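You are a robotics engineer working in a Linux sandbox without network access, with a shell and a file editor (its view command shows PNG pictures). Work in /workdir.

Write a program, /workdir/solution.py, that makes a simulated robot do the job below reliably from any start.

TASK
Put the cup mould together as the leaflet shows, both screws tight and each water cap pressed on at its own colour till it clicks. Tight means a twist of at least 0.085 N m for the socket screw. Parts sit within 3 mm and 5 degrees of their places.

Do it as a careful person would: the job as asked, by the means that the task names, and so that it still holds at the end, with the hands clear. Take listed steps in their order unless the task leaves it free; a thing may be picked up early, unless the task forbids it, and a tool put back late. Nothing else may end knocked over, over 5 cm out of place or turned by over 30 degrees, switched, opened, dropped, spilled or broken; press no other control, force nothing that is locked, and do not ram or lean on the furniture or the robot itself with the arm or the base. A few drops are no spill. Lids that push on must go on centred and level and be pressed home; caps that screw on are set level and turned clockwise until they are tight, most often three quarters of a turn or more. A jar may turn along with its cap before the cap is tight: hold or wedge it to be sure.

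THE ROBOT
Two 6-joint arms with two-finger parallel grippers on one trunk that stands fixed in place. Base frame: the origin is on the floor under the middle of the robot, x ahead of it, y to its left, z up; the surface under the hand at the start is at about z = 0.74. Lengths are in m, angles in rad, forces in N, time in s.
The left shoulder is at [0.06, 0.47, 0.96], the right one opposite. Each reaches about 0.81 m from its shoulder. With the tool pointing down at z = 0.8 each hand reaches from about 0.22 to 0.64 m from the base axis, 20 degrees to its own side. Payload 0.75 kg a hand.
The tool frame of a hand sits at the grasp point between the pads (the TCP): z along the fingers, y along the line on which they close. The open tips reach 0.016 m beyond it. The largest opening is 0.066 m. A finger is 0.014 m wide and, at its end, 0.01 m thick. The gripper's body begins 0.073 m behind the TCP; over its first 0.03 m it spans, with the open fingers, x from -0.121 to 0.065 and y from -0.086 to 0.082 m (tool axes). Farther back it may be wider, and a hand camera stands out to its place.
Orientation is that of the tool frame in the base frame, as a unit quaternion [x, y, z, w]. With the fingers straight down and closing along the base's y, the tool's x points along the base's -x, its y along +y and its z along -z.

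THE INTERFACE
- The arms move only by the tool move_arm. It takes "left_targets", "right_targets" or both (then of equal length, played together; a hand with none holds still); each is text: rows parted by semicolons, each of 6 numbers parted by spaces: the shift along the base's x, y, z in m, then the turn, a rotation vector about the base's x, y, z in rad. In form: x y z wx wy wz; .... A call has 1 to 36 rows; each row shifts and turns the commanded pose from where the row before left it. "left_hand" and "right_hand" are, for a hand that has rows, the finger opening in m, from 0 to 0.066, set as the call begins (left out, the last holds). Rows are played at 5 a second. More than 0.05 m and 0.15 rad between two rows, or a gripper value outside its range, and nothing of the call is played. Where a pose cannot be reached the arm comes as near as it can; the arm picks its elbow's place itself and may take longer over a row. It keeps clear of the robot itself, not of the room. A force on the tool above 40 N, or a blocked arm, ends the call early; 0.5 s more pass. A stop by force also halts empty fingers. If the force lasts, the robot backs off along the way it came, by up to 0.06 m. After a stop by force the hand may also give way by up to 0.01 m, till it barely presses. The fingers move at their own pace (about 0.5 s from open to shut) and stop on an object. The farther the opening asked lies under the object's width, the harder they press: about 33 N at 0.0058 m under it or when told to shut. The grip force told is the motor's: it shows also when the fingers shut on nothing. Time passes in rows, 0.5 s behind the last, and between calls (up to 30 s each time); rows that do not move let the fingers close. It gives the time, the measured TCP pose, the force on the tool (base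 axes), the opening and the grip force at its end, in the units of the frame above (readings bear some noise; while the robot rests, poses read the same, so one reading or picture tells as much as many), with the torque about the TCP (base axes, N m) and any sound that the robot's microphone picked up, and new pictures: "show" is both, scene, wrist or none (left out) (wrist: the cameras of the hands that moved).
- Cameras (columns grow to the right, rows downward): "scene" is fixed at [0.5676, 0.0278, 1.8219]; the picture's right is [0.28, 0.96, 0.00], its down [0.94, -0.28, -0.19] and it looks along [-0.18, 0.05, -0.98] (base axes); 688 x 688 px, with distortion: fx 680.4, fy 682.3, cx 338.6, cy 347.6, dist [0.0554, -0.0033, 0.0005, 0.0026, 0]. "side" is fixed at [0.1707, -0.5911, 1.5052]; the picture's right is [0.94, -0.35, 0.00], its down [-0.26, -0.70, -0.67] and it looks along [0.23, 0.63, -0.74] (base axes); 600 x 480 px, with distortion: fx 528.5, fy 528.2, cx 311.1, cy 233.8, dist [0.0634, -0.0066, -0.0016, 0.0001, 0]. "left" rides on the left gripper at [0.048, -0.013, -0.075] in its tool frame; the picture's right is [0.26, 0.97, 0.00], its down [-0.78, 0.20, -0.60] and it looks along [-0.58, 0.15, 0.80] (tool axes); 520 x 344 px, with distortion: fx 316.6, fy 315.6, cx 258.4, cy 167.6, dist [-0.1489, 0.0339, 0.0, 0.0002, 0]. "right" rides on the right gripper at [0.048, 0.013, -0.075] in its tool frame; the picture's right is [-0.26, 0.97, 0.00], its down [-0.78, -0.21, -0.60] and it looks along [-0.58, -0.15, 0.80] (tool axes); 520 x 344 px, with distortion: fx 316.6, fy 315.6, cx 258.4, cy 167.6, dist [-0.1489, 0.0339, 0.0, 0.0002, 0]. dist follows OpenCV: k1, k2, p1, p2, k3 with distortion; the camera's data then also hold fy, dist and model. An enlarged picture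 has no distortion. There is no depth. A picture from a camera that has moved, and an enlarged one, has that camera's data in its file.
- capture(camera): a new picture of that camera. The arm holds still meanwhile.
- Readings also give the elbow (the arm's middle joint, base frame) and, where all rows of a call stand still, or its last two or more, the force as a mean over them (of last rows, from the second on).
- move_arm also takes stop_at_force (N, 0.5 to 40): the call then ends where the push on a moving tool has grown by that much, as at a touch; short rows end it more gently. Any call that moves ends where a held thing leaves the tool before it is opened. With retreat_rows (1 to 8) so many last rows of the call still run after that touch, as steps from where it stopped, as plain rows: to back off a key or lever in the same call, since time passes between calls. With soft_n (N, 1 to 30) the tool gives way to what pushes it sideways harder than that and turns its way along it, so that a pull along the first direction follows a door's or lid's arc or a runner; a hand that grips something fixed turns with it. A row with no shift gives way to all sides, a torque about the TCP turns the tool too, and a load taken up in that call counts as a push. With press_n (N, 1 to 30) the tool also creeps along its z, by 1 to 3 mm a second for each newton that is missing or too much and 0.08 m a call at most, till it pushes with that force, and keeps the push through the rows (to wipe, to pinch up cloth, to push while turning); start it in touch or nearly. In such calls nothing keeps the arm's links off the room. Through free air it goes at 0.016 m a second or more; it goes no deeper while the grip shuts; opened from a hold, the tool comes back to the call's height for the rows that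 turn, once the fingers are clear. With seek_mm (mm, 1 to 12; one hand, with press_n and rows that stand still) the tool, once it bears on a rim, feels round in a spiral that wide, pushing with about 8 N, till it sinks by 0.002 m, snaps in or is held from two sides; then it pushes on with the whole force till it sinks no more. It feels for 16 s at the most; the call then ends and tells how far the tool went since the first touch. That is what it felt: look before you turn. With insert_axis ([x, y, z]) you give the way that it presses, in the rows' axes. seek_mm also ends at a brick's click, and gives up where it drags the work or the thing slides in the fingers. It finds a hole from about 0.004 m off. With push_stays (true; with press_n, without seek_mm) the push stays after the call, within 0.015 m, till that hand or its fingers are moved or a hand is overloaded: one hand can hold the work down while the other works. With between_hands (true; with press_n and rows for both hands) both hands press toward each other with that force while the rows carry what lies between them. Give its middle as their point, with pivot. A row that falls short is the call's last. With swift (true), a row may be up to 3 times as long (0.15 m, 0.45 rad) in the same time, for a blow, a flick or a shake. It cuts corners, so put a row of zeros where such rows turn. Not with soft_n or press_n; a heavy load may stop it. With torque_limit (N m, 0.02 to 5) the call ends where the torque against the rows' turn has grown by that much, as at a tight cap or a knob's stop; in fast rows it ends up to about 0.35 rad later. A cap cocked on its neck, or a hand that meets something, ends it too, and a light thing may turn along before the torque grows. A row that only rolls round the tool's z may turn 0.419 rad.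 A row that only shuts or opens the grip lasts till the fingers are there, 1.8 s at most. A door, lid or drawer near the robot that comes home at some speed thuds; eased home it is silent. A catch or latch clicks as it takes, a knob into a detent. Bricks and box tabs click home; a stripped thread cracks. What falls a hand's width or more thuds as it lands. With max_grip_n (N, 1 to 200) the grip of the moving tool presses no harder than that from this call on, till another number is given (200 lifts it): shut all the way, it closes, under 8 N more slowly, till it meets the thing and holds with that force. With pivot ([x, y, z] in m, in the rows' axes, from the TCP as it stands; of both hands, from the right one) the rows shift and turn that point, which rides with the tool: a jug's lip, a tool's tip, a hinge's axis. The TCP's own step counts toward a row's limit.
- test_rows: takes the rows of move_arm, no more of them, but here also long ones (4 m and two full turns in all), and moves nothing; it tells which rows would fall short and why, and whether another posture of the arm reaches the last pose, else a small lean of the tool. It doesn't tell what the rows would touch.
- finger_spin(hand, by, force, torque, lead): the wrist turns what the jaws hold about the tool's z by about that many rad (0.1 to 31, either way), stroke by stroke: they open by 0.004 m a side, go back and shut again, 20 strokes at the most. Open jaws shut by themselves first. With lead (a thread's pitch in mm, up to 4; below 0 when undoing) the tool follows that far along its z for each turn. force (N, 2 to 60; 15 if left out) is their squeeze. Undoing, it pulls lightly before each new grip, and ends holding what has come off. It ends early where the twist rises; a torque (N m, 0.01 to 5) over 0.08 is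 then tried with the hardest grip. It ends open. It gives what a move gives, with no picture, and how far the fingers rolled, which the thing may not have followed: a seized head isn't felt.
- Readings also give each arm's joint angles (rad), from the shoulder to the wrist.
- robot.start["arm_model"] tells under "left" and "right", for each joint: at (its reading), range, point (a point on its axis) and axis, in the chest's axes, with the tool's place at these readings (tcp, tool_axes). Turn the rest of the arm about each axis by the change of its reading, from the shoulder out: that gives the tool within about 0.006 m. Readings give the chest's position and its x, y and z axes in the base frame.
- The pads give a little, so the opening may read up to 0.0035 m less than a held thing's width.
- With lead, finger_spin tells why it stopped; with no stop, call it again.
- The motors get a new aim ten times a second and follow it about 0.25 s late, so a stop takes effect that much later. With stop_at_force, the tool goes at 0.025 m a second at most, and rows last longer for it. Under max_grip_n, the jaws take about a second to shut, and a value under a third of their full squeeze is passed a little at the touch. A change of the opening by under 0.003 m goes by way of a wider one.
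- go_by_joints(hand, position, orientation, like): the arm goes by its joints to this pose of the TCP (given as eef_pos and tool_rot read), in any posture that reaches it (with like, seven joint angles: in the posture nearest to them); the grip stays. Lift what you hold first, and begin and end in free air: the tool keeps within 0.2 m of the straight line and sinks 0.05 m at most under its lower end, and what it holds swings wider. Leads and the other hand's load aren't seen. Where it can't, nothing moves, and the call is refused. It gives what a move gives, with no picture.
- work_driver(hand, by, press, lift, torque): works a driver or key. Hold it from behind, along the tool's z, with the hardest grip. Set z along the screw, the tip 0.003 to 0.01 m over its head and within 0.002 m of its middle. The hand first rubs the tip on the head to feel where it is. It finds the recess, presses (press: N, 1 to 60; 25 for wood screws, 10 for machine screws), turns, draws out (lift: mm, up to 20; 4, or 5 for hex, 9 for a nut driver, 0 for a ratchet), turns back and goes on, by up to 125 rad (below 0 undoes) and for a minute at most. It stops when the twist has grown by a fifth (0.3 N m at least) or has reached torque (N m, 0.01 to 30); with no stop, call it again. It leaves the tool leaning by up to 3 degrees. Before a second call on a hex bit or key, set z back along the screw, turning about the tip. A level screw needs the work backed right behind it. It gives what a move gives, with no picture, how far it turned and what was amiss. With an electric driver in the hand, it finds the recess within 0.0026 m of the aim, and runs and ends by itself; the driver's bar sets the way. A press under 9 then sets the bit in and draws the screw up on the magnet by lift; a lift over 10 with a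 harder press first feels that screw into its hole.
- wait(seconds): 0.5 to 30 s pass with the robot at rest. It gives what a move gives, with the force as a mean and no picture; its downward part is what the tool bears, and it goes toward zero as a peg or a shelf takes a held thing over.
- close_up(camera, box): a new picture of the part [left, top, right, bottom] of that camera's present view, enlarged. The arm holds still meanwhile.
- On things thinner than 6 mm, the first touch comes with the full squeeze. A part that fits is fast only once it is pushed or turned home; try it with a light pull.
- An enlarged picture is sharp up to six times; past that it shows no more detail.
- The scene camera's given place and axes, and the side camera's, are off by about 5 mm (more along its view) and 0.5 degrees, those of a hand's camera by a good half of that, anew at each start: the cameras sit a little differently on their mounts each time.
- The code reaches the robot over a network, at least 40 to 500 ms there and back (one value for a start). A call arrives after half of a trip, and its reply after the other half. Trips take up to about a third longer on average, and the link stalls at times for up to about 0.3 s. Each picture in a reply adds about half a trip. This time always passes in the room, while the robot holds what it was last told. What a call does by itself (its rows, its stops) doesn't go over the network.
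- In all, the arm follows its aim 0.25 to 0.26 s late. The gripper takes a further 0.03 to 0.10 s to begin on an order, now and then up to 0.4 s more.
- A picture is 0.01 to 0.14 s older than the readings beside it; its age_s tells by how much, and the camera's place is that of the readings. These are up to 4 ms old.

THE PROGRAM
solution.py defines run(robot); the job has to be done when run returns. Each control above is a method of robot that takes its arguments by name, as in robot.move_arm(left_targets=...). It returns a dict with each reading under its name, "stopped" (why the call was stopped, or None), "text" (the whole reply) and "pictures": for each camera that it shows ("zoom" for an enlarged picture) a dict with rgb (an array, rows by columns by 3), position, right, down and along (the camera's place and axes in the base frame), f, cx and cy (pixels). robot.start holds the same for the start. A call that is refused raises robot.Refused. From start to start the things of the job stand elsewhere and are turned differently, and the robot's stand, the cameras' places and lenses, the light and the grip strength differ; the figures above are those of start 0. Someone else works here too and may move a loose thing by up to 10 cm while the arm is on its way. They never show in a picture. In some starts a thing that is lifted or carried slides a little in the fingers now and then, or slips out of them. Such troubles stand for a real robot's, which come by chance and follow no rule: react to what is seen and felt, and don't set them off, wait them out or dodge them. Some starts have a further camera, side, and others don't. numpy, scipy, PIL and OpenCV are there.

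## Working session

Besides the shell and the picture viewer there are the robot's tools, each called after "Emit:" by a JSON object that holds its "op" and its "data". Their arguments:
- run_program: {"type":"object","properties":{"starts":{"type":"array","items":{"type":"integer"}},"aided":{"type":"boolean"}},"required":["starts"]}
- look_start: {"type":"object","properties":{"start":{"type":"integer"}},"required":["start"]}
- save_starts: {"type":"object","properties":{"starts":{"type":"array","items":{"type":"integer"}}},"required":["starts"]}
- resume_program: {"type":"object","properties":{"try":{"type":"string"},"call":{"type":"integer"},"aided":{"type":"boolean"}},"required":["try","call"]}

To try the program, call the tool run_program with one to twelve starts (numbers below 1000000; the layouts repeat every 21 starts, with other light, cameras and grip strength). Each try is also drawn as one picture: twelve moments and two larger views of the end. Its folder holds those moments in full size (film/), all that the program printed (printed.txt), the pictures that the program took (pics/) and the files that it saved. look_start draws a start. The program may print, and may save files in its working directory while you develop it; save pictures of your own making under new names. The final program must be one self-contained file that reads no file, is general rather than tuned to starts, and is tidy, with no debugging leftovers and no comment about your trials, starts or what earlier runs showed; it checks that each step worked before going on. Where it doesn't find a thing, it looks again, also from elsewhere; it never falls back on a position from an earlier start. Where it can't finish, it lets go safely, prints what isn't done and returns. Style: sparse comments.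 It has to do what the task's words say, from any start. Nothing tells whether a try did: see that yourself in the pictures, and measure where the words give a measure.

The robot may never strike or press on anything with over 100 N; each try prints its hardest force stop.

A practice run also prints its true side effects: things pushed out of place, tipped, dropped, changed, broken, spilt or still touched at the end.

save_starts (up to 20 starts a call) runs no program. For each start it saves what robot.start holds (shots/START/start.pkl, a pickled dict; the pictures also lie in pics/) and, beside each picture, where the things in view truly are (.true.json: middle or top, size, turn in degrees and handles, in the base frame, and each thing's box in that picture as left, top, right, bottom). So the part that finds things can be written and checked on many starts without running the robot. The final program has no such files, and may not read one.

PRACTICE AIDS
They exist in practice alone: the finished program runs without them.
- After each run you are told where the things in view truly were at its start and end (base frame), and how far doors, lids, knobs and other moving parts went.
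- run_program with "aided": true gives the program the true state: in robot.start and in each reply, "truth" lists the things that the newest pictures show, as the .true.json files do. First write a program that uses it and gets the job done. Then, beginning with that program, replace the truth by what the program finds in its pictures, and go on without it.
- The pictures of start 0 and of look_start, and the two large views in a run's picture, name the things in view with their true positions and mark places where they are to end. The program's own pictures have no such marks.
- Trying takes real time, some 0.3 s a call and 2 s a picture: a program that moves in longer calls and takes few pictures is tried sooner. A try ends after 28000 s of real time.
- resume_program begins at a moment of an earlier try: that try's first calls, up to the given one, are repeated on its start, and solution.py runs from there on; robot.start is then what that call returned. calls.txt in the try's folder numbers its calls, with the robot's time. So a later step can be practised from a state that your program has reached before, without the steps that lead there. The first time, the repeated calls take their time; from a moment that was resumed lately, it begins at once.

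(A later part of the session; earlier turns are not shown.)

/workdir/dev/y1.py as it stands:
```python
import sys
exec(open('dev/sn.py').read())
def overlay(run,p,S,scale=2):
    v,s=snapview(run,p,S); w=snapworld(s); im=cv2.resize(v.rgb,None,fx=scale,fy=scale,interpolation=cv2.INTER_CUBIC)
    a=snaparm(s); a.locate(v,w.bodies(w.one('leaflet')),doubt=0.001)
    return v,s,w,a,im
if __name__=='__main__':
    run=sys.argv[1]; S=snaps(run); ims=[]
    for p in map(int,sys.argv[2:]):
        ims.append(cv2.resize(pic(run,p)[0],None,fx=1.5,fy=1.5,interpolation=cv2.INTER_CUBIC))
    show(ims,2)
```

```bash
cd /workdir && dev/L 024_start36 | grep -v "still there\|locate\|barred" | awk '/\[4[23][0-9] /,/\[500 /' | cut -c1-200 | head -24; echo ......; dev/L 024_start36 | grep -v "still there\|locate\|barred" | sed -n '/screw right\|screw left/,$p' | cut -c1-170 | sed -n '1,135p'
```

```text
[420 p115 871s 842r 125c] wide 0.58 0.59 [ -0.1 -0.2 0.3 -19.5 15.5 -0. ]
[420 p115 871s 842r 125c] in hand 0.58 [ 3.93 -0.18 0.23] [-0.1 -4.46 -0. ]
[420 p115 871s 842r 125c] top 0.99 [-0.54 -0.31]
[420 p115 871s 842r 125c] sits [-0.42 0.12 0.16 -0.1 0.95 -0.31]
[424 p116 877s 847r 126c] top 0.96 [-0.6 -0.35]
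[424 p116 877s 847r 126c] placed insert True 0.78 [ -0.4 -0.3 2.5 12.7 -17.8 -0. ]
[425 p116 880s 851r 127c] runner left 15.0 [(np.float64(0.3), np.float64(3.14), 0.052, 0.055, 0.025, 0.0), (np.float64(0.9), np.float64(3.14), 0.052, 0.055, 0.025, 0.0)] [0.6715 0.3185 0.74 ] [0.6 0.3
[429 p117 898s 859r 128c] seen runner 0.79 [-0.3 0.2 0. ]
[431 p118 901s 861r 128c] seen runner 0.8 [-0.3 -0. 0. ]
[431 p118 901s 861r 128c] room -7.0 -6.0 [ 3.6 -1.3 1. ]
[448 p118 926s 876r 128c] NOTE not settled [ 2.3 0.3 3.3 -12.4 -23.5 -9.2]
[465 p118 950s 893r 129c] NOTE not settled [ 1.6 -0.7 3. -6.7 -33.4 3.4]
[484 p118 978s 912r 129c] NOTE not settled [ 2.7 0.3 3.2 -10.2 -35. -5.1]
[484 p118 978s 912r 129c] TROUBLE the fingers do not get round the part
[488 p119 987s 918r 129c] looking for ['runner']
[488 p119 987s 921r 132c] found runner 0.79 [0.6604 0.3193 0.74 ] [0. 0. 1.]
[488 p119 987s 921r 132c] missing []
[488 p119 987s 923r 133c] runner left 22.0 [(np.float64(0.1), np.float64(3.14), 0.052, 0.055, 0.025, 0.0), (np.float64(1.1), np.float64(3.14), 0.052, 0.055, 0.025, 0.0)] [0.6604 0.3193 0.74 ] [0.6 0.3
[490 p120 996s 927r 134c] seen runner 0.79 [ 1.4 -0.2 -0. ]
[492 p121 998s 929r 134c] seen runner 0.8 [ 0.7 -0.3 0. ]
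[492 p121 998s 929r 134c] room -7.0 -5.5 [ 3.5 -1.1 1.5]
[502 p121 1015s 939r 134c] at grasp [-1.9 -1.5 0.2 4.3 19.6 1. ]
[503 p121 1016s 940r 134c] gripped 0.04 32.9 [-2.3 -1.4 0. 5.4 21.3 -0.9]
[504 p121 1021s 943r 134c] lifted 0.04 [3.2, -1.1, -6.4]
......
[547 p133 1098s 1018r 144c] screw right 22.0 [(np.float64(0.4), np.float64(1.18), 0.024, 0.055, 0.034, 0.0), (np.float64(1.5), np.float64(2.49), 0.024, 0.055, 0.025, 0.0)
[551 p134 1119s 1030r 145c] seen screw 0.7 [ 0.9 -0.5 -0. ]
[553 p135 1122s 1033r 145c] seen screw 0.69 [-0.4 0.3 -0. ]
[553 p135 1122s 1033r 145c] room 4.0 4.0 [0. 0. 0.]
[560 p135 1135s 1038r 145c] at grasp [ 0. 0.6 0.4 -3.3 -8.6 -2.7]
[561 p135 1136s 1039r 145c] gripped 0.0086 33.0 [ -0.5 1. 0.2 -6.1 -10.2 0.2]
[562 p135 1140s 1042r 145c] lifted 0.0086 [1.5, 2.1, -3.9]
[563 p136 1140s 1043r 145c] in hand 0.89 [ 0.61 -0.04 -0.79] [-0.01 -1.04 0. ]
[565 p137 1145s 1047r 146c] wide 0.68 0.83 [ -0.3 -0.4 -0.6 98.1 -74.7 -0.4]
[565 p137 1145s 1047r 146c] in hand 0.83 [ 3.06 -0.08 -1.19] [-0.02 -8.1 0. ]
[565 p137 1145s 1047r 146c] top 0.98 [-0.06 0.08]
[566 p137 1148s 1051r 148c] posts 69 [array([-0.06, 0.21, 0.13]), array([-0.27, -0.06, 0.11])]
[569 p139 1156s 1059r 149c] target 0.88 [-1.38 -0.11 -0.46]
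[573 p141 1168s 1068r 150c] target 0.85 [-0.69 0.83 -1.22]
[573 p141 1168s 1071r 151c] load 0.56 0.82 [ 0.14 -0.57 1.05 -24.76 -25.47 0.42]
[573 p141 1168s 1071r 151c] load 0.56 0.46 [-0.22 0.53 -1.59 22. 2.31 0.1 ]
[573 p141 1168s 1071r 151c] hovering [-0.61 -1.66 7.31 -1.55 1.72 -0.2 ]
[581 p141 1182s 1080r 152c] ready [-0.23 0.03 -0.58 -0.2 1.37 -0.16] [-0.09 -0.06]
[582 p141 1183s 1081r 152c] dipped [-1.2 0.03 -1.99 -0.2 1.66 -0.15] [-7.8, -9.9, -1.3]
[584 p143 1183s 1083r 152c] target 0.82 [-0.64 1.34 -0.82]
[588 p145 1195s 1093r 153c] target 0.72 [-0.99 -0.08 -0.36]
[588 p145 1195s 1094r 155c] load 0.57 0.61 [ 0.08 -0.04 0.17 2.35 -49.95 -0.05]
[588 p145 1195s 1094r 155c] load 0.57 0.72 [ 0.07 -0.03 -0.15 -38.11 38.63 1.11]
[588 p145 1195s 1094r 155c] pecked [-0.85 0.11 0.54 -0.5 1.81 -0.04]
[597 p145 1212s 1106r 155c] ready [-1.06 -0.06 -1.14 -0.6 0.19 -0.3 ] [-0.45 -0.68]
[598 p145 1213s 1108r 155c] dipped [-1.57 0.39 -5.47 -0.49 0.47 -0.3 ] [-4.3, -6.5, 1.3]
[600 p147 1213s 1112r 156c] target 0.75 [-1.47 -0.11 -0.54]
[604 p149 1225s 1142r 157c] target 0.86 [-0.56 0.96 -0.85]
[604 p149 1225s 1144r 159c] load 0.54 0.8 [ 0.6 -0.06 0.36 18.76 -21.64 -0.13]
[604 p149 1225s 1144r 159c] load 0.54 0.68 [-0.12 0.28 -1.16 7.29 -2.45 -0.19]
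[604 p149 1225s 1144r 159c] pecked [-1.99 -0.02 -7.77 0.58 -0.04 -0.3 ]
[604 p149 1225s 1144r 159c] NOTE pecks screw runner 2
[605 p149 1229s 1153r 159c] down [ 0.5 -1.16 2.64 0.25 -0.28 -0.11] [-4.2, -5.6, 0.7]
[611 p150 1247s 1181r 160c] top 0.96 [-0.29 0.14]
[611 p150 1247s 1181r 160c] placed screw False 0.67 [ 0. 0.3 1.1 -3. 0.6 0. ]
[612 p150 1251s 1183r 161c] screw right 15.0 [(np.float64(4.9), np.float64(0.0), 0.024, 0.055, 0.036, 0.0), (np.float64(1.5), np.float64(2.36), 0.024, 0.055, 0.025, 0.0)]
[614 p151 1256s 1187r 161c] seen screw 0.71 [-0.3 0.1 -0. ]
[616 p152 1259s 1189r 161c] seen screw 0.7 [ 0.4 -0.5 -0. ]
[616 p152 1259s 1189r 161c] room 3.0 4.0 [-1. -0. -0.3]
[631 p152 1281s 1201r 162c] NOTE not settled [-0.2 1.9 4.6 13.4 0.2 8.8]
[650 p152 1308s 1214r 162c] at grasp [-1.1 0.3 -0.5 -2. 2.8 -0.1]
[651 p152 1308s 1215r 162c] gripped 0.0079 33.0 [-1.6 0.4 1.9 -7.2 3. -1.5]
[652 p152 1313s 1219r 162c] lifted 0.0075 [11.7, 10.2, 0.0]
[653 p153 1313s 1220r 162c] wide 0.49 0.83 [ 0.1 0. 2.6 0.4 -10.4 0. ]
[653 p153 1313s 1220r 162c] in hand 0.83 [0.36 0.05 2.66] [ 0.03 -0.6 0. ]
[655 p154 1317s 1225r 163c] wide 0.72 0.79 [ -0.4 -0.5 0.1 81.6 -83. 0.5]
[655 p154 1317s 1225r 163c] in hand 0.79 [ 2.26 -0.03 3.36] [-0.01 -7.26 0. ]
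[655 p154 1317s 1225r 163c] top 0.97 [-0.56 0.1 ]
[656 p154 1321s 1229r 164c] posts 69 [array([-0.05, 0.21, 0.13]), array([-0.28, -0.04, 0.11])]
[659 p156 1330s 1238r 165c] target 0.9 [-0.73 -0.1 -0.1 ]
[663 p158 1340s 1247r 166c] target 0.89 [-0.24 0. -0.58]
[663 p158 1340s 1250r 168c] load 0.56 0.66 [ 0.17 -0.07 0.2 -27.82 -35.38 1.34]
[663 p158 1340s 1250r 168c] load 0.56 0.4 [-0.06 0.13 -0.85 7.4 -0.13 -0.07]
[663 p158 1340s 1250r 168c] hovering [-0.99 -2.12 7.9 -3.48 4.28 -0.77]
[671 p158 1356s 1263r 168c] ready [ 2.08 0.67 5.93 0.15 -1.22 -0.04] [-0.05 0.99]
[672 p158 1357s 1264r 168c] dipped [-0.16 0.8 -4.33 0.19 -0.31 -0.06] [-2.4, -2.5, 1.5]
[674 p160 1357s 1267r 169c] target 0.87 [0.15 0.18 0.42]
[678 p162 1367s 1285r 170c] target 0.84 [-0.61 -0.01 -0.22]
[678 p162 1367s 1286r 171c] load 0.47 0.75 [ 0.3 -0.31 0.57 -37.95 -1.68 0.25]
[678 p162 1367s 1286r 171c] load 0.47 0.62 [-0.38 0.08 -1.65 -3.73 5.44 0.22]
[678 p162 1367s 1286r 171c] pecked [-0.96 0.15 -6.4 3.29 -1.43 -0.06]
[678 p162 1367s 1286r 171c] NOTE pecks screw runner 1
[679 p162 1371s 1295r 171c] down [-2.27 0.31 -1.81 0.21 0.28 0.04] [-5.6, -5.2, 0.5]
[684 p163 1383s 1308r 172c] top 0.98 [-0.65 0.07]
[684 p163 1383s 1308r 172c] placed screw False 0.75 [ 0.1 -0.1 -3.2 0.9 0.4 -0. ]
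[685 p163 1388s 1310r 173c] run in left 8.0 [ 37.5 -142.5] [0.0023 0. 0.0351]
[689 p164 1406s 1319r 173c] top 0.94 [-0.7 0.08]
[695 p164 1415s 1324r 173c] shut 0.0086 [-1.2 -0. 1.3 0.3 10.6 0.9]
[696 p164 1422s 1340r 173c] turned 180.0 0.0086 [-7.1, 8.8, -0.6] [-0.11, -0.03, 0.0] [ 1. 0.1 3.3 -6.1 -15.6 -0.1]
[699 p165 1430s 1345r 174c] top 0.95 [-0.84 0.11]
[705 p165 1439s 1352r 174c] shut 0.0087 [ 0.4 0.6 2.8 -6.2 14.9 6.7]
[706 p165 1446s 1367r 174c] turned 359.0 0.0086 [-5.1, 4.8, 1.7] [-0.13, -0.03, 0.03] [ 0.5 -0.4 2.4 -0.3 -5.4 -0. ]
[709 p166 1454s 1373r 174c] top 0.96 [-0.95 0.12]
[715 p166 1463s 1378r 175c] shut 0.0086 [ 0.9 -0.8 5.2 7.4 -10.5 -1. ]
[716 p166 1469s 1395r 175c] turned 539.0 0.0086 [-8.0, 9.0, -0.2] [-0.16, -0.07, 0.01] [ 1.1 -0.2 3.3 2.1 -7.1 -0. ]
[719 p167 1478s 1401r 175c] top 0.95 [-1.03 0.13]
[725 p167 1486s 1406r 175c] shut 0.0086 [-0.4 1.2 1.1 9.4 -1.2 2.7]
[726 p167 1493s 1419r 175c] turned 719.0 0.0086 [-1.1, 0.9, 0.3] [0.04, 0.13, 0.03] [ 0.3 -0.2 2.1 1.5 -3.9 -0. ]
[729 p168 1502s 1424r 176c] top 0.96 [-1.07 0.11]
[735 p168 1511s 1432r 176c] shut 0.0085 [ 0.6 0.1 1.2 -8.9 10.8 0.1]
[736 p168 1518s 1445r 176c] turned 899.0 0.0085 [-8.0, 8.6, 0.5] [-0.08, -0.13, 0.04] [ 0.6 -0.5 1.6 3.2 -2.2 0. ]
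[739 p169 1526s 1451r 176c] top 0.96 [-1.09 0.09]
[745 p169 1534s 1458r 176c] shut 0.0082 [-1.1 -1. 1.5 -2.3 5.6 -5.9]
[746 p169 1541s 1477r 176c] turned 1078.0 0.0082 [2.5, -1.0, 3.2] [0.04, 0.12, 0.01] [ 1.9 -0.9 1. -10. -7.4 0. ]
[749 p170 1549s 1486r 177c] top 0.94 [-1.09 0.02]
[751 p170 1552s 1489r 177c] shut 0.0085 [-0.7 -1.1 2.5 -5.7 5.8 -0.1]
[752 p170 1559s 1510r 177c] turned 1258.0 0.0085 [-4.2, 4.9, 1.1] [-0.04, 0.05, 0.0] [ 1.3 -1.7 2.3 -0.3 -3.1 -0. ]
[755 p171 1567s 1516r 177c] top 0.93 [-1.09 -0.06]
[759 p171 1573s 1522r 177c] shut 0.0083 [-0.2 -0.4 1.1 2.9 -0.9 -7.1]
[760 p171 1580s 1544r 177c] turned 1438.0 0.0083 [-6.9, 7.7, 2.9] [-0.08, -0.13, 0.01] [ 1.1 -2.2 2. -5.9 -1.8 0. ]
[763 p172 1588s 1554r 178c] top 0.95 [-1.09 -0.12]
[769 p172 1597s 1561r 178c] shut 0.0086 [-0.7 -0. 0.9 2.7 1.6 -4.9]
[770 p172 1599s 1568r 178c] turned 1469.0 0.0086 [7.1, -11.1, 1.0] [0.13, 0.03, 0.07] [ 0.2 -0.9 2. 2.1 -3.3 0. ]
[773 p173 1604s 1572r 178c] top 0.95 [-1.08 -0.15]
[774 p174 1604s 1573r 179c] heading 49.1 0.67
[783 p174 1617s 1580r 179c] shut 0.0089 [ 0.9 -0.2 2. 10.2 -1.5 -0.9]
[784 p174 1620s 1586r 179c] turned 1498.0 0.0089 [3.1, -5.2, -0.9] [-0.02, -0.1, -0.01] [ 1.5 -1.2 -0.1 1.4 1.5 -0. ]
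[787 p175 1624s 1590r 179c] top 0.92 [-1.05 -0.19]
[788 p176 1624s 1591r 180c] heading 20.2 0.75
[797 p176 1637s 1599r 180c] shut 0.0083 [-1.1 -1.4 0.6 1.7 4. 4.8]
[798 p176 1640s 1606r 180c] turned 1528.0 0.0083 [4.8, -6.3, -0.6] [0.14, 0.04, 0.01] [-0.3 -1.1 1.3 1.8 1.7 -0. ]
[801 p177 1644s 1610r 180c] top 0.93 [-1.02 -0.21]
[802 p178 1644s 1611r 180c] heading 50.3 0.67
[811 p178 1658s 1619r 181c] shut 0.0085 [ 0.5 0.8 -0.5 6.3 1. 7. ]
[812 p178 1661s 1623r 181c] turned 1558.0 0.0085 [-2.1, 2.3, -1.3] [-0.09, -0.13, 0.01] [-0.6 0.7 0.4 2.2 4.4 -0. ]
[815 p179 1665s 1627r 181c] top 0.92 [-0.99 -0.25]
[816 p180 1665s 1628r 181c] heading 21.3 0.75
[822 p180 1674s 1634r 181c] shut 0.0084 [ 0.1 0.8 -0.2 8.3 -0.3 -0.1]
[823 p180 1677s 1638r 181c] turned 1588.0 0.0084 [1.9, -3.7, -1.4] [0.07, -0.05, 0.02] [ 0.5 -0.3 1. 3. -3. 0. ]
[826 p181 1681s 1641r 182c] top 0.93 [-0.95 -0.27]
[827 p182 1681s 1642r 182c] heading 51.2 0.66
[836 p182 1694s 1652r 182c] shut 0.0088 [-0.7 0.4 -1.3 0.5 10.3 0. ]
[837 p182 1697s 1656r 182c] turned 1617.0 0.0088 [1.0, -2.4, -2.4] [-0.14, -0.03, 0.0] [ 0.5 0.5 -0.8 3.1 0.4 0. ]
[840 p183 1701s 1659r 183c] top 0.91 [-0.91 -0.28]
[841 p184 1701s 1660r 183c] heading 21.5 0.74
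[844 p184 1706s 1663r 183c] shut 0.0085 [ 0.1 -0.9 2. -3.4 0.7 2.8]
[845 p184 1708s 1668r 183c] turned 1647.0 0.0085 [6.2, -9.3, -1.0] [0.15, 0.04, 0.03] [-0.5 -1.5 -0.1 -3.3 0.2 0. ]
[848 p185 1713s 1672r 184c] top 0.95 [-0.88 -0.29]
[849 p186 1713s 1672r 184c] heading 52.3 0.69
[855 p186 1721s 1683r 184c] shut 0.0089 [-0.8 0.9 0. 0.8 1.2 0.1]
[856 p186 1724s 1689r 184c] turned 1677.0 0.0089 [0.7, -1.2, -0.8] [-0.13, -0.1, 0.01] [-1.1 -0.5 0. 4.4 5.4 -0. ]
[859 p187 1728s 1693r 184c] top 0.94 [-0.85 -0.3 ]
[860 p188 1728s 1694r 185c] heading 22.3 0.74
[864 p188 1735s 1700r 185c] shut 0.0087 [-0.2 0.3 1.1 6.2 -3.9 0.2]
[865 p188 1737s 1706r 185c] turned 1707.0 0.0087 [1.0, -1.6, -1.8] [-0.08, -0.1, -0.02] [ 0.1 -0.2 0.3 6.3 -0.2 0. ]
[868 p189 1742s 1709r 185c] top 0.93 [-0.83 -0.3 ]
[869 p190 1742s 1710r 186c] heading 53.3 0.68
[873 p190 1748s 1714r 186c] shut 0.0087 [-0.1 0.1 2.2 0.9 1.2 -0.5]
[874 p190 1751s 1721r 186c] turned 1737.0 0.0087 [8.2, -10.3, -0.6] [0.12, 0.04, 0.02] [ 0. -0.7 0.3 1.8 -1.2 0. ]
[877 p191 1755s 1725r 186c] top 0.93 [-0.79 -0.32]
[878 p192 1755s 1726r 186c] heading 22.5 0.72
[887 p192 1768s 1734r 187c] shut 0.0086 [ 1.1 -0.2 4.2 9.1 -12.4 3.1]
[888 p192 1771s 1739r 187c] turned 1767.0 0.0086 [3.9, -5.9, -2.2] [0.05, -0.02, 0.01] [ 0.1 -1.2 1.3 2. 1. -0. ]
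[891 p193 1775s 1742r 187c] top 0.9 [-0.76 -0.35]
[892 p194 1775s 1743r 187c] heading 51.7 0.67
```

```bash
cd /workdir && export OMP_NUM_THREADS=1 OPENBLAS_NUM_THREADS=1 && dev/L 024_start36 | grep "run in\|heading\|TROUBLE\|NOTE" | sed -n '9,400p' | awk '{printf "%s %s | ", $2, ($6=="heading"? $7 : $6" "$7" "$8" "$9" "$10)} END {print ""}' | cut -c1-2500; dev/L 024_start36 | sed -n '/\[504 /,/\[547 /p' | grep -v locate | cut -c1-170; python3 dev/y1.py 024_start36 163 164 173 174 254 255
```

```text
p152 NOTE not settled [-0.2 1.9 | p162 NOTE pecks screw runner 1 | p163 run in left 8.0 [ | p174 49.1 | p176 20.2 | p178 50.3 | p180 21.3 | p182 51.2 | p184 21.5 | p186 52.3 | p188 22.3 | p190 53.3 | p192 22.5 | p194 51.7 | p196 21.4 | p198 51.8 | p200 19.7 | p202 52.1 | p204 21.4 | p206 51.1 | p208 19.9 | p210 52.0 | p212 21.9 | p214 52.9 | p216 22.3 | p218 50.2 | p220 18.0 | p222 50.5 | p224 21.1 | p226 50.7 | p228 21.0 | p230 51.0 | p232 21.7 | p234 51.6 | p236 22.1 | p238 52.8 | p240 24.5 | p242 53.4 | p244 22.3 | p246 45.6 | p248 22.0 | p250 52.9 | p252 22.5 | p254 54.0 | p254 TROUBLE the screw does not | p254 run in left 8.0 [ | p256 20.5 | p258 50.4 | p260 20.7 | p262 51.1 | p264 21.0 | p266 51.3 | p268 20.9 | p270 51.8 | p272 21.4 | p274 52.1 | p276 21.8 | p278 52.2 | p280 22.0 | p282 52.6 | p284 23.8 | p286 52.4 | p288 23.7 | p290 53.5 | p292 21.4 | p294 57.0 | p296 23.8 | p298 47.0 | p300 18.6 | p302 46.5 | p304 19.6 | p306 48.9 | p308 23.0 | p310 25.2 | p310 NOTE seated 3498.0   | p310 run in right 8.0 [135. | p321 17.5 | p323 35.4 | p325 17.0 | p327 40.3 | p329 13.9 | p331 37.9 | p333 27.2 | p335 38.0 | p337 16.0 | p339 39.7 | p341 17.4 | p343 41.1 | p345 15.0 | p347 41.7 | p349 13.4 | p351 38.0 | p353 12.9 | p355 41.9 | p357 14.8 | p359 39.1 | p361 6.7 | p363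 31.6 | p365 11.5 | p367 36.5 | p369 6.4 | p371 35.8 | p373 8.9 | p375 34.3 | p377 9.7 | p379 37.2 | p381 8.2 | p383 35.6 | p385 5.5 | p387 37.4 | p389 5.8 | p391 32.3 | p393 11.7 | p395 29.6 | p397 9.9 | p399 30.2 | p401 1.6 | p401 TROUBLE the screw does not | p401 run in right 8.0 [135. | p403 36.6 | p405 0.3 | p407 29.2 | p409 58.4 | p411 32.0 | p413 -0.3 | p415 30.1 | p417 2.5 | p419 31.1 | p421 2.2 | p423 32.3 | p425 59.4 | p427 30.9 | p429 -0.3 | p431 30.4 | p433 -0.7 | p435 37.5 | p437 0.3 | p439 29.7 | p441 8.8 | p443 37.0 | p445 1.6 | p447 32.0 | p449 2.3 | p451 33.6 | p453 -0.6 | p455 32.5 | p457 5.0 | p459 30.5 | p461 3.4 | p463 33.2 | p465 5.3 | p467 34.5 | p469 4.1 | p471 36.6 | p473 5.5 | p475 36.3 | p477 5.8 | p479 34.0 | p481 7.2 | p483 34.8 | p485 6.8 | p487 34.6 | p489 6.8 | p491 35.6 | p493 7.5 | p495 35.5 | p497 9.4 | p499 31.8 | p501 57.4 | p501 TROUBLE the screw does not | p501 run in right 8.0 [135. | p503 30.8 | p505 1.4 | p507 30.7 | p509 58.7 | p509 NOTE end    | 
[504 p121 1021s 943r 134c] lifted 0.04 [3.2, -1.1, -6.4]
[505 p122 1021s 944r 134c] in hand 0.89 [-0.05 1.57 0.82] [1.14 0.06 0.15]
[507 p123 1028s 948r 135c] in hand 0.95 [-0.05 1.5 0.8 ] [1.12 0.06 0.16]
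[509 p123 1032s 951r 135c] lowered [-0.32 -0.18 1.23 -0.19 0.26 0.72] [-3.2, 0.9, 2.0]
[510 p123 1032s 952r 135c] lowered [-0.32 -0.18 1.23 -0.19 0.26 0.72] [-4.1, 0.8, 3.0]
[511 p123 1034s 952r 135c] lowered [-0.31 -0.18 1.23 -0.19 0.22 0.83] [-4.0, 1.1, 3.7]
[512 p123 1034s 953r 135c] lowered [ 0.12 -0.2 0.14 -0.2 0.1 0.82] [-3.7, 0.5, 2.2]
[513 p124 1034s 954r 135c] in hand 0.99 [-0.03 1.51 0.8 ] [1.15 0.04 0.16]
[513 p124 1034s 954r 135c] standing [ 0.15 -0.15 0.2 -0.14 0.05 0.83]
[517 p125 1040s 958r 136c] seen runner 0.78 [-0. -0.4 0. ]
[518 p125 1045s 960r 136c] runner left 22.0 [(np.float64(0.8), np.float64(3.14), 0.066, 0.055, 0.025, 0.0), (np.float64(1.2), np.float64(0.0), 0.066, 0.055, 0.025, 0.0)] 
[520 p126 1051s 964r 136c] seen runner 0.77 [-0.1 -0.2 0. ]
[522 p127 1054s 965r 137c] seen runner 0.76 [-1.1 -0.4 -0. ]
[522 p127 1054s 966r 137c] room 4.0 4.0 [0. 0. 0.]
[525 p127 1059s 968r 137c] at grasp [-0.6 -0.7 0.7 -8.2 8.1 -4.1]
[526 p127 1061s 969r 137c] gripped 0.0518 32.8 [ -0.6 -0.3 0.6 -10.2 9.4 -5.9]
[527 p127 1066s 972r 137c] lifted 0.0518 [4.0, -0.9, -6.2]
[528 p128 1066s 973r 137c] in hand 0.98 [1.14 0.1 0.78] [ 0.12 -0.74 0.14]
[530 p129 1071s 978r 137c] in hand 0.91 [0.96 0.02 0.92] [ 0.17 -0.63 0.22]
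[530 p129 1071s 978r 137c] top 0.8 [-0.71 -0.44]
[532 p130 1074s 981r 137c] in hand 0.95 [1.13 0.1 0.76] [ 0.23 -0.73 0.15]
[532 p130 1074s 981r 138c] top 0.0 [-0.71 -0.44]
[532 p130 1074s 981r 138c] hover [-2.32 1.05 14.99 -0.32 0.31 0.37]
[535 p130 1079s 985r 138c] ready [ 0.47 0.09 3.46 -0.16 -0.33 -0.04] [-0.42 0.09]
[536 p130 1080s 986r 138c] touch [ 1.33 -1.42 13.42 -0.5 -0.52 -0.43] [-4.3, 4.1, -0.6]
[537 p130 1084s 993r 138c] rubbed [-1.7 -2.58 4.39 -1.18 0.21 -0.45] [-5.7, 5.9, -1.4]
[538 p131 1084s 994r 138c] in hand 0.93 [1.16 0.12 0.74] [ 0.27 -0.75 0.15]
[538 p131 1084s 995r 138c] top 0.0 [-0.71 -0.44]
[538 p131 1084s 995r 138c] now at [-1.43 -1.62 4.5 -1.35 0.17 -0.41]
[539 p131 1086s 1000r 138c] down [-0.01 -0.39 1.46 -0.03 0.09 -0.22] [9.0, -9.2, -3.8]
[540 p131 1088s 1002r 138c] down [ 0.13 -0.54 0.56 0.02 -0.18 0.14] [10.4, -11.1, -3.8]
[541 p131 1089s 1005r 138c] pressed 6 [-0.28 -1.05 0.41 -0.16 -0.06 0.26] [2.4, -1.2, -3.5]
[542 p132 1089s 1006r 138c] in hand 0.94 [1.13 0.12 0.74] [ 0.32 -0.63 0.1 ]
[542 p132 1089s 1006r 139c] top 0.0 [-0.71 -0.44]
[542 p132 1089s 1006r 139c] sits [ 0.31 -0.97 0.58 -0.32 0.05 0.26]
[546 p133 1094s 1011r 139c] top 0.0 [-0.71 -0.44]
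[546 p133 1094s 1012r 139c] placed runner True 0.98 [-1.5 0.3 0.6 -0.1 1.2 2.1]
[547 p133 1098s 1018r 144c] screw right 22.0 [(np.float64(0.4), np.float64(1.18), 0.024, 0.055, 0.034, 0.0), (np.float64(1.5), np.float64(2.49), 0.024, 0.055, 0.025, 0.0)
```

View /workdir/my/z.png

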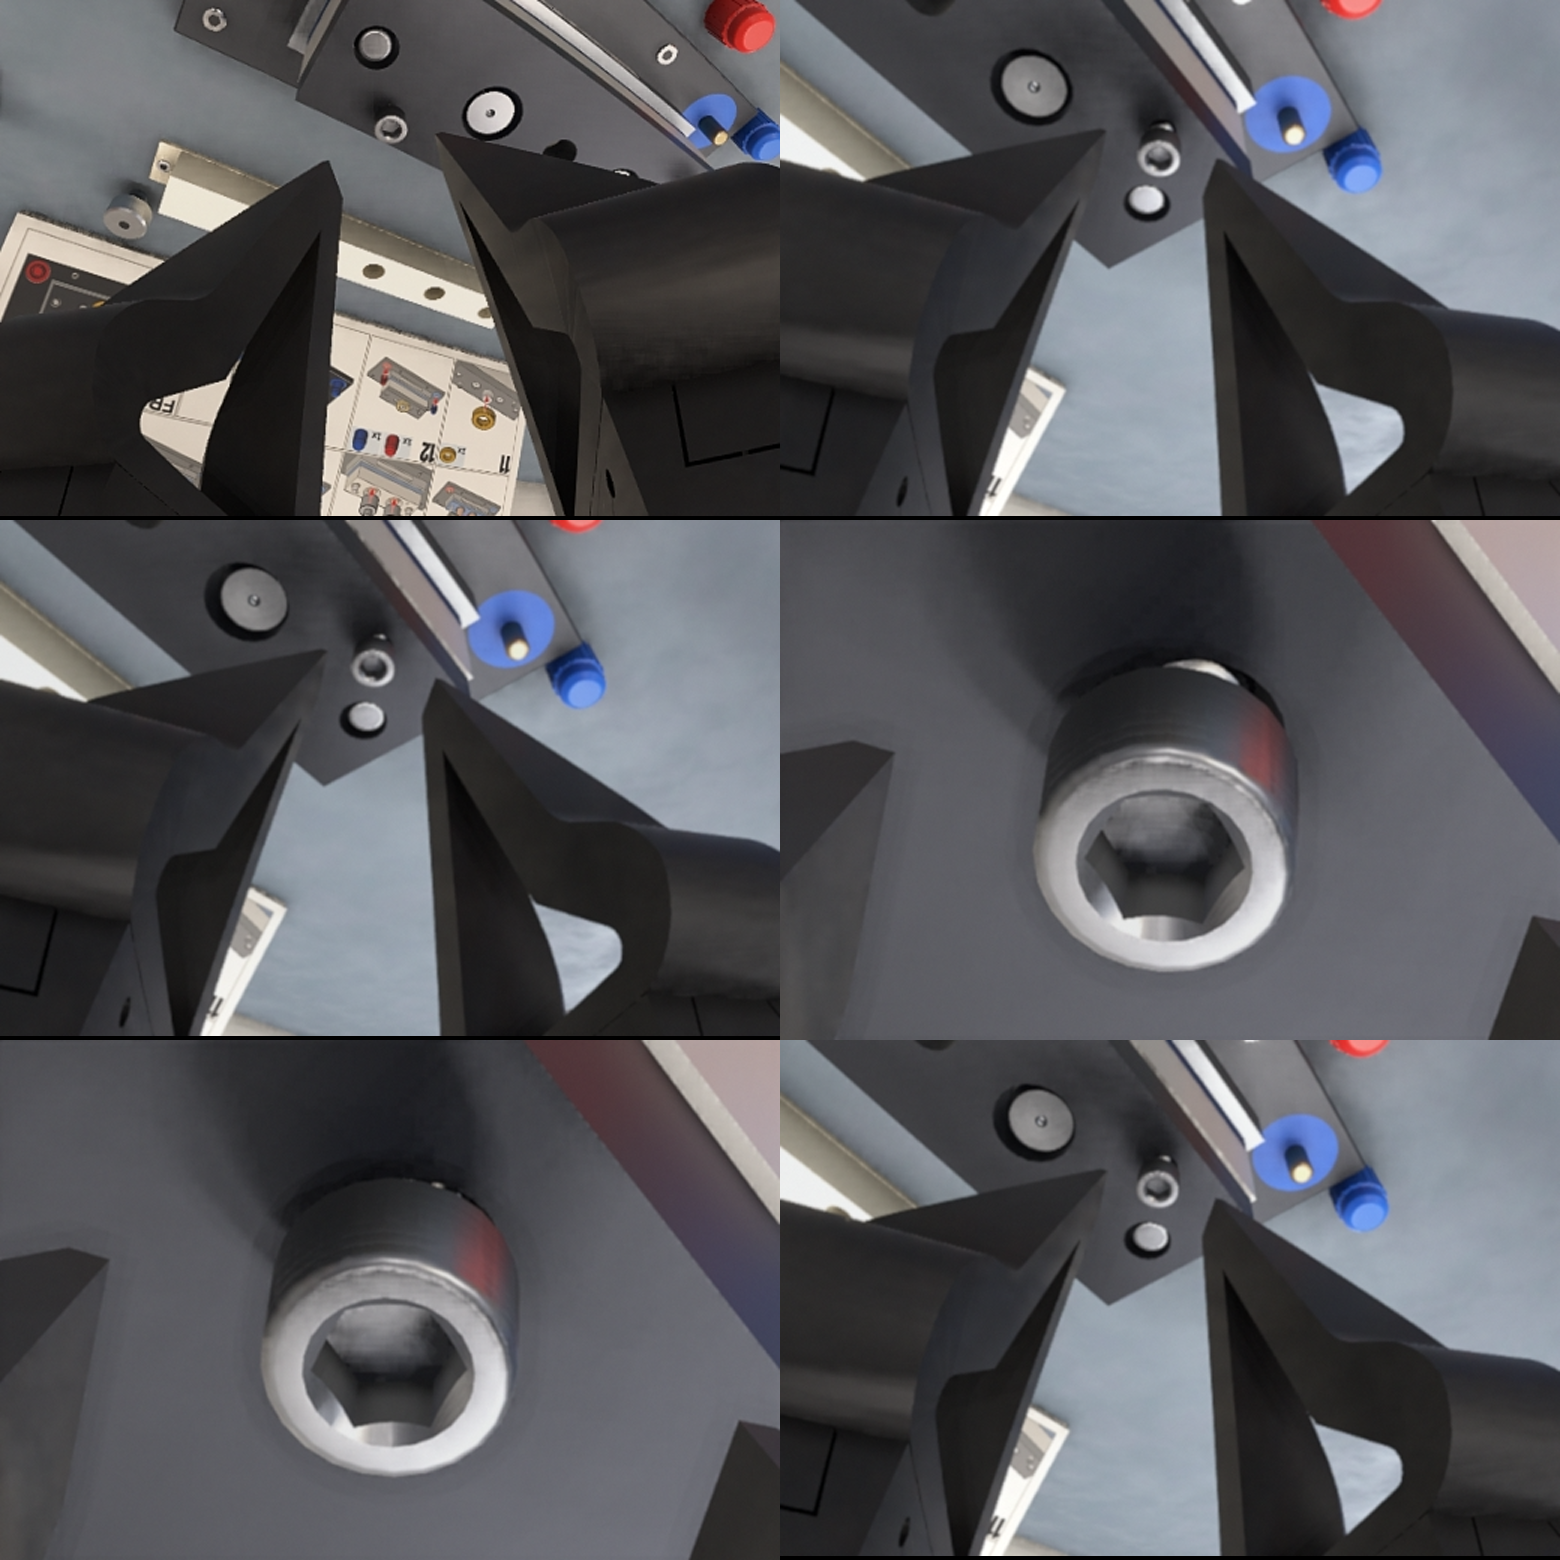

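```bash
cd /workdir; for s in 30 38 40 54 27 36; do echo "== $s"; dev/L 024_start$s | grep -A22 "run in" | grep "run in\| shut \| turned " | sed 's/^\[[^]]*\]//' | awk '/run in/{n=0; printf "\n%s\n",$0; next} n<6{ if($1=="shut"){printf " shut %s %s %s %s %s ->", $3,$4,$5,$6,""} else {s=$0; sub(/.*\[/,"[",s); split(s,a," "); f=$0; sub(/^[^[]*\[/,"",f); sub(/\].*/,"",f); printf " %s (F %s)\n", s, f}; n++}' | head -18 | cut -c1-150; done; ls runs | tail -40 | tr '\n' ' '
```

```text
== 30

 run in left 0.0 [ 45. -135.] [0.0041 0. 0.034 ]
 shut [-0.8 1.8 1.4 11.4  -> [ -0.4 -0.8 1.4 -8.7 -15.1 -0. ] (F 5.6, -5.0, -0.8)
 shut [ 0.8 -0.3 3.1  -> [ 0.5 0.4 1.7 0.3 -2.5 -0. ] (F 7.6, -6.7, 0.1)
 shut [ 0.4 -0.1 1.8  -> [ 0.6 0. 2. -6.6 -6.9 -0. ] (F 0.6, 0.2, -5.4)

 run in right 14.999999999999998 [112.5 -22.5] [0.0007 0. 0.0358]
 shut [-0.3 -0.9 3.2 -4.7  -> [ -2.6 1.6 2.8 -16.1 9. 0. ] (F -7.8, -8.7, -0.5)
 shut [-0.5 -0. 2.5 4.9  -> [ -0.8 1.3 1.9 -10.6 2.2 -0. ] (F -5.4, -6.2, -0.1)
 shut [ 0.3 -0.7 2.2  -> [-1.1 1.9 0.9 -4.6 8.4 0. ] (F -10.0, -10.7, 0.0)

 run in right 14.999999999999998 [112.5 -22.5] [0.0007 0. 0.0358]
 shut [-1.8 0.9 1.3 -0.4  -> [-2.4 0.5 -1.6 0.5 5.8 0. ] (F -8.4, -8.1, 0.4)
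 shut [ 0.4 -0.6 1.7  -> [-2. 1.8 1.4 -0. -7.7 0. ] (F 6.4, 9.3, 7.8)
 shut [-0.9 0.7 0.4 2.3  -> [-1.1 1.5 0.1 -6.1 2. -0. ] (F -8.8, -11.0, 0.7)
== 38

 run in right 14.999999999999998 [105. -15.] [0.0007 0. 0.0358]
 shut [ 0.1 -2. -0.8  -> [-1.4 2.6 4.7 -6.9 -1.9 -0. ] (F 0.5, 0.3, 1.8)
 shut [ 2.2 0.7 9.1  -> [-0. 1.9 3.8 -6.1 -1.1 -0. ] (F -8.5, -11.2, -0.5)
 shut [ 0.2 -0.8 3.  -> [-0.4 2.1 3.5 -2.9 3.4 0. ] (F -2.4, -0.3, 7.1)

 run in right 14.999999999999998 [112.5 -22.5] [0.0007 0. 0.0358]
 shut [ 0.7 -0.4 0.6  -> [-0.6 -1.5 1. -2.5 -4.9 0. ] (F -0.2, 0.1, -1.9)
 shut [ 0.6 -0.8 0.4  -> [ 0.8 -1. 0.3 -9.6 -9.6 0. ] (F 11.8, 10.7, -2.9)
 shut [-0.2 0.2 -0.9 0.4  -> [-0.9 0.1 -2. -8.8 -1.6 0. ] (F 11.7, 11.1, 0.3)

 run in left 0.0 [ 45. -135.] [0.0041 0. 0.034 ]
 shut [ 0.7 0.2 3.2  -> [ 0.3 -0.4 2.5 4.9 2.3 0. ] (F 7.4, -6.6, -2.8)
 shut [ 0.6 -0.6 3.1  -> [-0.7 -0.5 2.2 -3.8 -2.6 0. ] (F 4.6, -5.2, -6.1)
 shut [ 0.3 -0.7 2.2  -> [ 0.2 0.3 1.1 -11.1 -10. 0. ] (F 8.3, -8.6, -4.3)
== 40

 run in right 14.999999999999998 [105. -15.] [0.0007 0. 0.0358]
 shut [-0.3 0.6 4.4 -5.6  -> [-0.5 2.1 4.4 -8.8 0. -0. ] (F -8.5, -13.1, -1.1)
 shut [ 0.6 -0.4 1.2  -> [ -1.4 0.9 0.3 -11.9 -0.8 -0. ] (F 6.9, 10.1, 4.8)
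 shut [ 0. 0.1 2.8  -> [-1.3 1.1 2.3 -0.3 -6.2 0. ] (F 0.2, 0.8, 2.8)

 run in left 0.0 [ 45. -135.] [0.0041 0. 0.034 ]
 shut [ 0.2 0.5 2.6  -> [ -0.4 -1.1 2.1 -9.4 -11.2 -0. ] (F 4.3, -4.8, -1.6)
 shut [-0.2 -0. 3.7 -3.  -> [ 1.4 0.4 3.5 -4.2 -12.6 -0. ] (F 7.3, -7.4, -4.0)
 shut [ 0. -0.2 3.  -> [ 2.1 0.3 3.1 -8.1 -12.3 -0. ] (F 8.0, -6.7, -1.8)
== 54

 run in left 8.0 [ 37.5 -142.5] [0.0023 0. 0.0351]
 shut [-0.4 0.3 1.9 1.2  -> [ 0.2 -0.9 1.6 -1.9 -6.7 -0. ] (F -9.0, 10.3, -0.1)
 shut [-0.8 -0.5 2.1 2.5  -> [ 1.4 0.1 1.5 -2.6 -8.6 -0. ] (F -8.1, 6.7, 0.8)
 shut [ 1.9 1.4 2.  -> [ -1.2 -1.4 1.7 -7.1 -11.8 -0. ] (F 0.4, -1.4, 4.7)

 run in right 8.0 [135. -45.] [0.0023 0. 0.0351]
 shut [ 2.1 -1.3 4.6  -> [ 0.1 2.5 4. 0.4 -7.5 0. ] (F -9.1, -7.6, 2.7)
 shut [-1. 1.2 2. 8.  -> [ 0.5 0.3 1.5 -6.4 7.7 0. ] (F -5.7, -7.0, 0.6)
 shut [-1.1 -0.8 1.3 2.7  -> [-0.4 0.7 0.8 -2.2 -4.6 0. ] (F -5.5, -6.4, 0.3)
== 27

 run in left 0.0 [ 52.5 -127.5] [0.0041 0. 0.034 ]
 shut [-0.6 -0.8 3.4 4.5  -> [ 1.9 0.1 4. -4.8 6.7 -0. ] (F 6.3, -4.8, -3.9)
 shut [-1.8 -0.8 1.2 3.9  -> [1. 2. 1.6 6.9 3. 0. ] (F 7.9, -5.5, -5.5)
 shut [-0.1 0.8 2. 8.3  -> [-0.5 0. 1.3 -4.5 -2.7 0. ] (F 4.9, -4.3, -6.7)

 run in left 14.999999999999998 [ 15. -105.] [0.0007 0. 0.0358]
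 shut [ -0.1 -1.4 8.6  -> [ 1.5 -1.4 7.2 -8.7 -4.4 0. ] (F -11.1, 10.5, 5.3)
 shut [ 0.1 -0. 6.  -> [ 0.5 -1.5 5.5 -11.4 -2.5 0. ] (F -7.2, 6.2, 5.0)
 shut [-2.6 1. 1.1 -9.6  -> [-0.4 1.9 0.7 15.5 15.8 0.1] (F -8.0, 8.2, -0.2)
== 36

 run in left 8.0 [ 37.5 -142.5] [0.0023 0. 0.0351]
 shut [-1.2 -0. 1.3 0.3  -> [ 1. 0.1 3.3 -6.1 -15.6 -0.1] (F -7.1, 8.8, -0.6)
 shut [ 0.4 0.6 2.8  -> [ 0.5 -0.4 2.4 -0.3 -5.4 -0. ] (F -5.1, 4.8, 1.7)
 shut [ 0.9 -0.8 5.2  -> [ 1.1 -0.2 3.3 2.1 -7.1 -0. ] (F -8.0, 9.0, -0.2)

 run in left 8.0 [ 37.5 -142.5] [0.0023 0. 0.0351]
 shut [-0.6 0. -0.6 8.2  -> [-0.1 -0. 0. 4.8 -0.8 0. ] (F 7.4, -10.6, -0.8)
 shut [-0.7 0.3 0.1 -2.2  -> [-0.5 0.2 -0.5 1. 5.3 -0. ] (F 3.7, -4.0, -1.4)
 shut [-1. -0.1 0.8 0.9  -> [ 0.3 0.3 1. -0.6 6.2 -0. ] (F 5.9, -8.0, 0.0)

 run in right 8.0 [135. -45.] [0.0023 0. 0.0351]
 shut [ 0.9 -0. 6.9  -> [ 2.3 0.8 6. -1.3 -7.7 0. ] (F -7.6, -8.6, 4.2)
 shut [ 0.9 0.1 3.6  -> [ 0.6 1.5 3.2 -4.6 4.2 -0. ] (F -1.8, -1.6, 2.1)
 shut [0.5 0.6 2.3 0.4  -> [ 1.9 1.1 3.4 1.1 -2.5 0. ] (F -7.3, -6.5, 4.1)

 run in right 8.0 [135. -45.] [0.0023 0. 0.0351]
 shut [ 0.4 -0.1 4.  -> [ 0.5 0.6 5. -1.9 -4.4 0. ] (F 9.8, 9.5, -2.0)
019_start5 020_start0 020_start10 020_start13 020_start2 020_start5 020_start6 021_start0 021_start1 021_start10 021_start11 021_start14 021_start15 021_start2 021_start3 021_start4 021_start5 021_start7 021_start8 022_start0 022_start10 022_start11 022_start14 022_start15 022_start2 022_start3 022_start7 022_start8 023_start0 023_start7 024_start20 024_start27 024_start30 024_start34 024_start36 024_start37 024_start38 024_start39 024_start40 024_start54 
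```

```bash
cd /workdir && export OMP_NUM_THREADS=1 OPENBLAS_NUM_THREADS=1 && dev/L 024_start36 | grep "TROUBLE\|NOTE\|placed\| left \| right " | head -42 | cut -c1-120; dev/L 024_start36 | grep " top " | awk '{print $2,$8,$9,$10}' | sed -n '1~14p' | tr '\n' ' '; python3 dev/y1.py 024_start36 116 129 133 137 
```

```text
[36 p21 110s 241r 49c] core right 15.0 [(np.float64(0.2), np.float64(0.66), 0.044, 0.055, 0.025, 0.0), (np.float64(5.1),
[68 p29 178s 289r 52c] placed core True 0.89 [-0. -0.2 -0.5 0.5 1.6 -0. ]
[69 p29 183s 291r 52c] core right 8.0 [(np.float64(0.0), np.float64(0.53), 0.044, 0.055, 0.025, 0.0), (np.float64(4.9), 
[100 p37 234s 333r 54c] placed core True 0.88 [ 0.4 0.4 -0.2 -1.5 3.4 -0. ]
[101 p37 238s 339r 57c] ring right 8.0 [(np.float64(0.9), np.float64(0.66), 0.052, 0.055, 0.025, 0.0), (np.float64(4.9),
[131 p45 289s 384r 61c] placed ring True 0.85 [-0.1 -0.5 -0.4 2.2 -1.2 -0. ]
[132 p45 294s 386r 62c] ring left 22.0 [(np.float64(1.7), np.float64(-1.57), 0.052, 0.055, 0.025, 0.0), (np.float64(4.9)
[168 p53 365s 438r 66c] placed ring True 0.74 [-0.3 0.4 -0.5 -1.2 -1.6 0. ]
[169 p53 369s 445r 70c] pillar left 29.0 [(np.float64(0.0), np.float64(-0.65), 0.026, 0.055, 0.032, 0.0), (np.float64(0.
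[205 p63 435s 494r 75c] placed pillar True 0.82 [ 0.1 -0.1 0.1 2.3 2.6 -0. ]
[206 p63 439s 497r 76c] pillar left 36.0 [(np.float64(0.0), np.float64(-0.65), 0.026, 0.055, 0.032, 0.0), (np.float64(0.
[245 p71 502s 544r 80c] placed pillar True 0.66 [ 0.1 0. 0. -0.6 2.1 0. ]
[246 p71 506s 546r 80c] stripper left 22.0 [(np.float64(2.4), np.float64(3.14), 0.066, 0.055, 0.038, 0.0), (np.float64(4
[289 p81 579s 608r 85c] placed stripper True 0.82 [-0.8 0. -0.2 -9.2 5.5 -3.1]
[290 p81 584s 609r 85c] cavity left 22.0 [(np.float64(0.9), np.float64(0.0), 0.066, 0.055, 0.025, 0.0), (np.float64(0.7)
[298 p83 602s 621r 86c] TEXT heard: thud | stopped in row 19 (left hand): the held thing left the tool; the commanded po
[298 p83 602s 621r 86c] TROUBLE the left arm was stopped: stopped in row 19 (left hand): the held thing left the tool; t
[304 p84 621s 631r 89c] cavity left 29.0 [(np.float64(1.0), np.float64(0.0), 0.066, 0.055, 0.025, 0.0), (np.float64(0.4)
[336 p92 688s 675r 92c] placed cavity True 0.94 [ 0.3 1. 0.2 -0.7 1.5 2.6]
[337 p92 692s 682r 96c] insert right 8.0 [(np.float64(0.5), np.float64(1.31), 0.032, 0.055, 0.025, 0.0), (np.float64(9.2
[372 p100 762s 732r 101c] placed insert True 0.72 [ -0.7 -0.6 3.1 -5.8 -17.3 -0. ]
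[373 p100 766s 734r 102c] insert right 22.0 [(np.float64(0.1), np.float64(0.79), 0.032, 0.055, 0.025, 0.0), (np.float64(
[375 p101 771s 738r 102c] TROUBLE the insert is not where it was
[388 p108 809s 782r 121c] NOTE examined insert True 0.55 [ 0.4572 -0.208 0.76 ] [0. 0. 1.]
[388 p108 809s 783r 121c] insert right 15.0 [(np.float64(0.0), np.float64(0.6), 0.032, 0.055, 0.025, 0.0), (np.float64(9
[424 p116 877s 847r 126c] placed insert True 0.78 [ -0.4 -0.3 2.5 12.7 -17.8 -0. ]
[425 p116 880s 851r 127c] runner left 15.0 [(np.float64(0.3), np.float64(3.14), 0.052, 0.055, 0.025, 0.0), (np.float64(0
[448 p118 926s 876r 128c] NOTE not settled [ 2.3 0.3 3.3 -12.4 -23.5 -9.2]
[465 p118 950s 893r 129c] NOTE not settled [ 1.6 -0.7 3. -6.7 -33.4 3.4]
[484 p118 978s 912r 129c] NOTE not settled [ 2.7 0.3 3.2 -10.2 -35. -5.1]
[484 p118 978s 912r 129c] TROUBLE the fingers do not get round the part
[488 p119 987s 923r 133c] runner left 22.0 [(np.float64(0.1), np.float64(3.14), 0.052, 0.055, 0.025, 0.0), (np.float64(1
[518 p125 1045s 960r 136c] runner left 22.0 [(np.float64(0.8), np.float64(3.14), 0.066, 0.055, 0.025, 0.0), (np.float64(
[546 p133 1094s 1012r 139c] placed runner True 0.98 [-1.5 0.3 0.6 -0.1 1.2 2.1]
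[547 p133 1098s 1018r 144c] screw right 22.0 [(np.float64(0.4), np.float64(1.18), 0.024, 0.055, 0.034, 0.0), (np.float64
[604 p149 1225s 1144r 159c] NOTE pecks screw runner 2
[611 p150 1247s 1181r 160c] placed screw False 0.67 [ 0. 0.3 1.1 -3. 0.6 0. ]
[612 p150 1251s 1183r 161c] screw right 15.0 [(np.float64(4.9), np.float64(0.0), 0.024, 0.055, 0.036, 0.0), (np.float64(
[631 p152 1281s 1201r 162c] NOTE not settled [-0.2 1.9 4.6 13.4 0.2 8.8]
[678 p162 1367s 1286r 171c] NOTE pecks screw runner 1
[684 p163 1383s 1308r 172c] placed screw False 0.75 [ 0.1 -0.1 -3.2 0.9 0.4 -0. ]
[685 p163 1388s 1310r 173c] run in left 8.0 [ 37.5 -142.5] [0.0023 0. 0.0351]
p88 [-0.63 0.22]  p116 [-0.6 -0.35]  p168 [-1.07 0.11]  p191 [-0.79 -0.32]  p219 [-0.56 -0.57]  p247 [-0.99 -0.71]  p275 [-0.33 -0.85]  p303 [-0.25 -0.82]  p322 [-0.26 -0.18]  p350 [-0.26 0.53]  p378 [-0.35 0.71]  p406 [-0.23 0.84]  p434 [0.35 0.45]  p462 [0.3 1.19]  p490 [0.37 1.05]  
```

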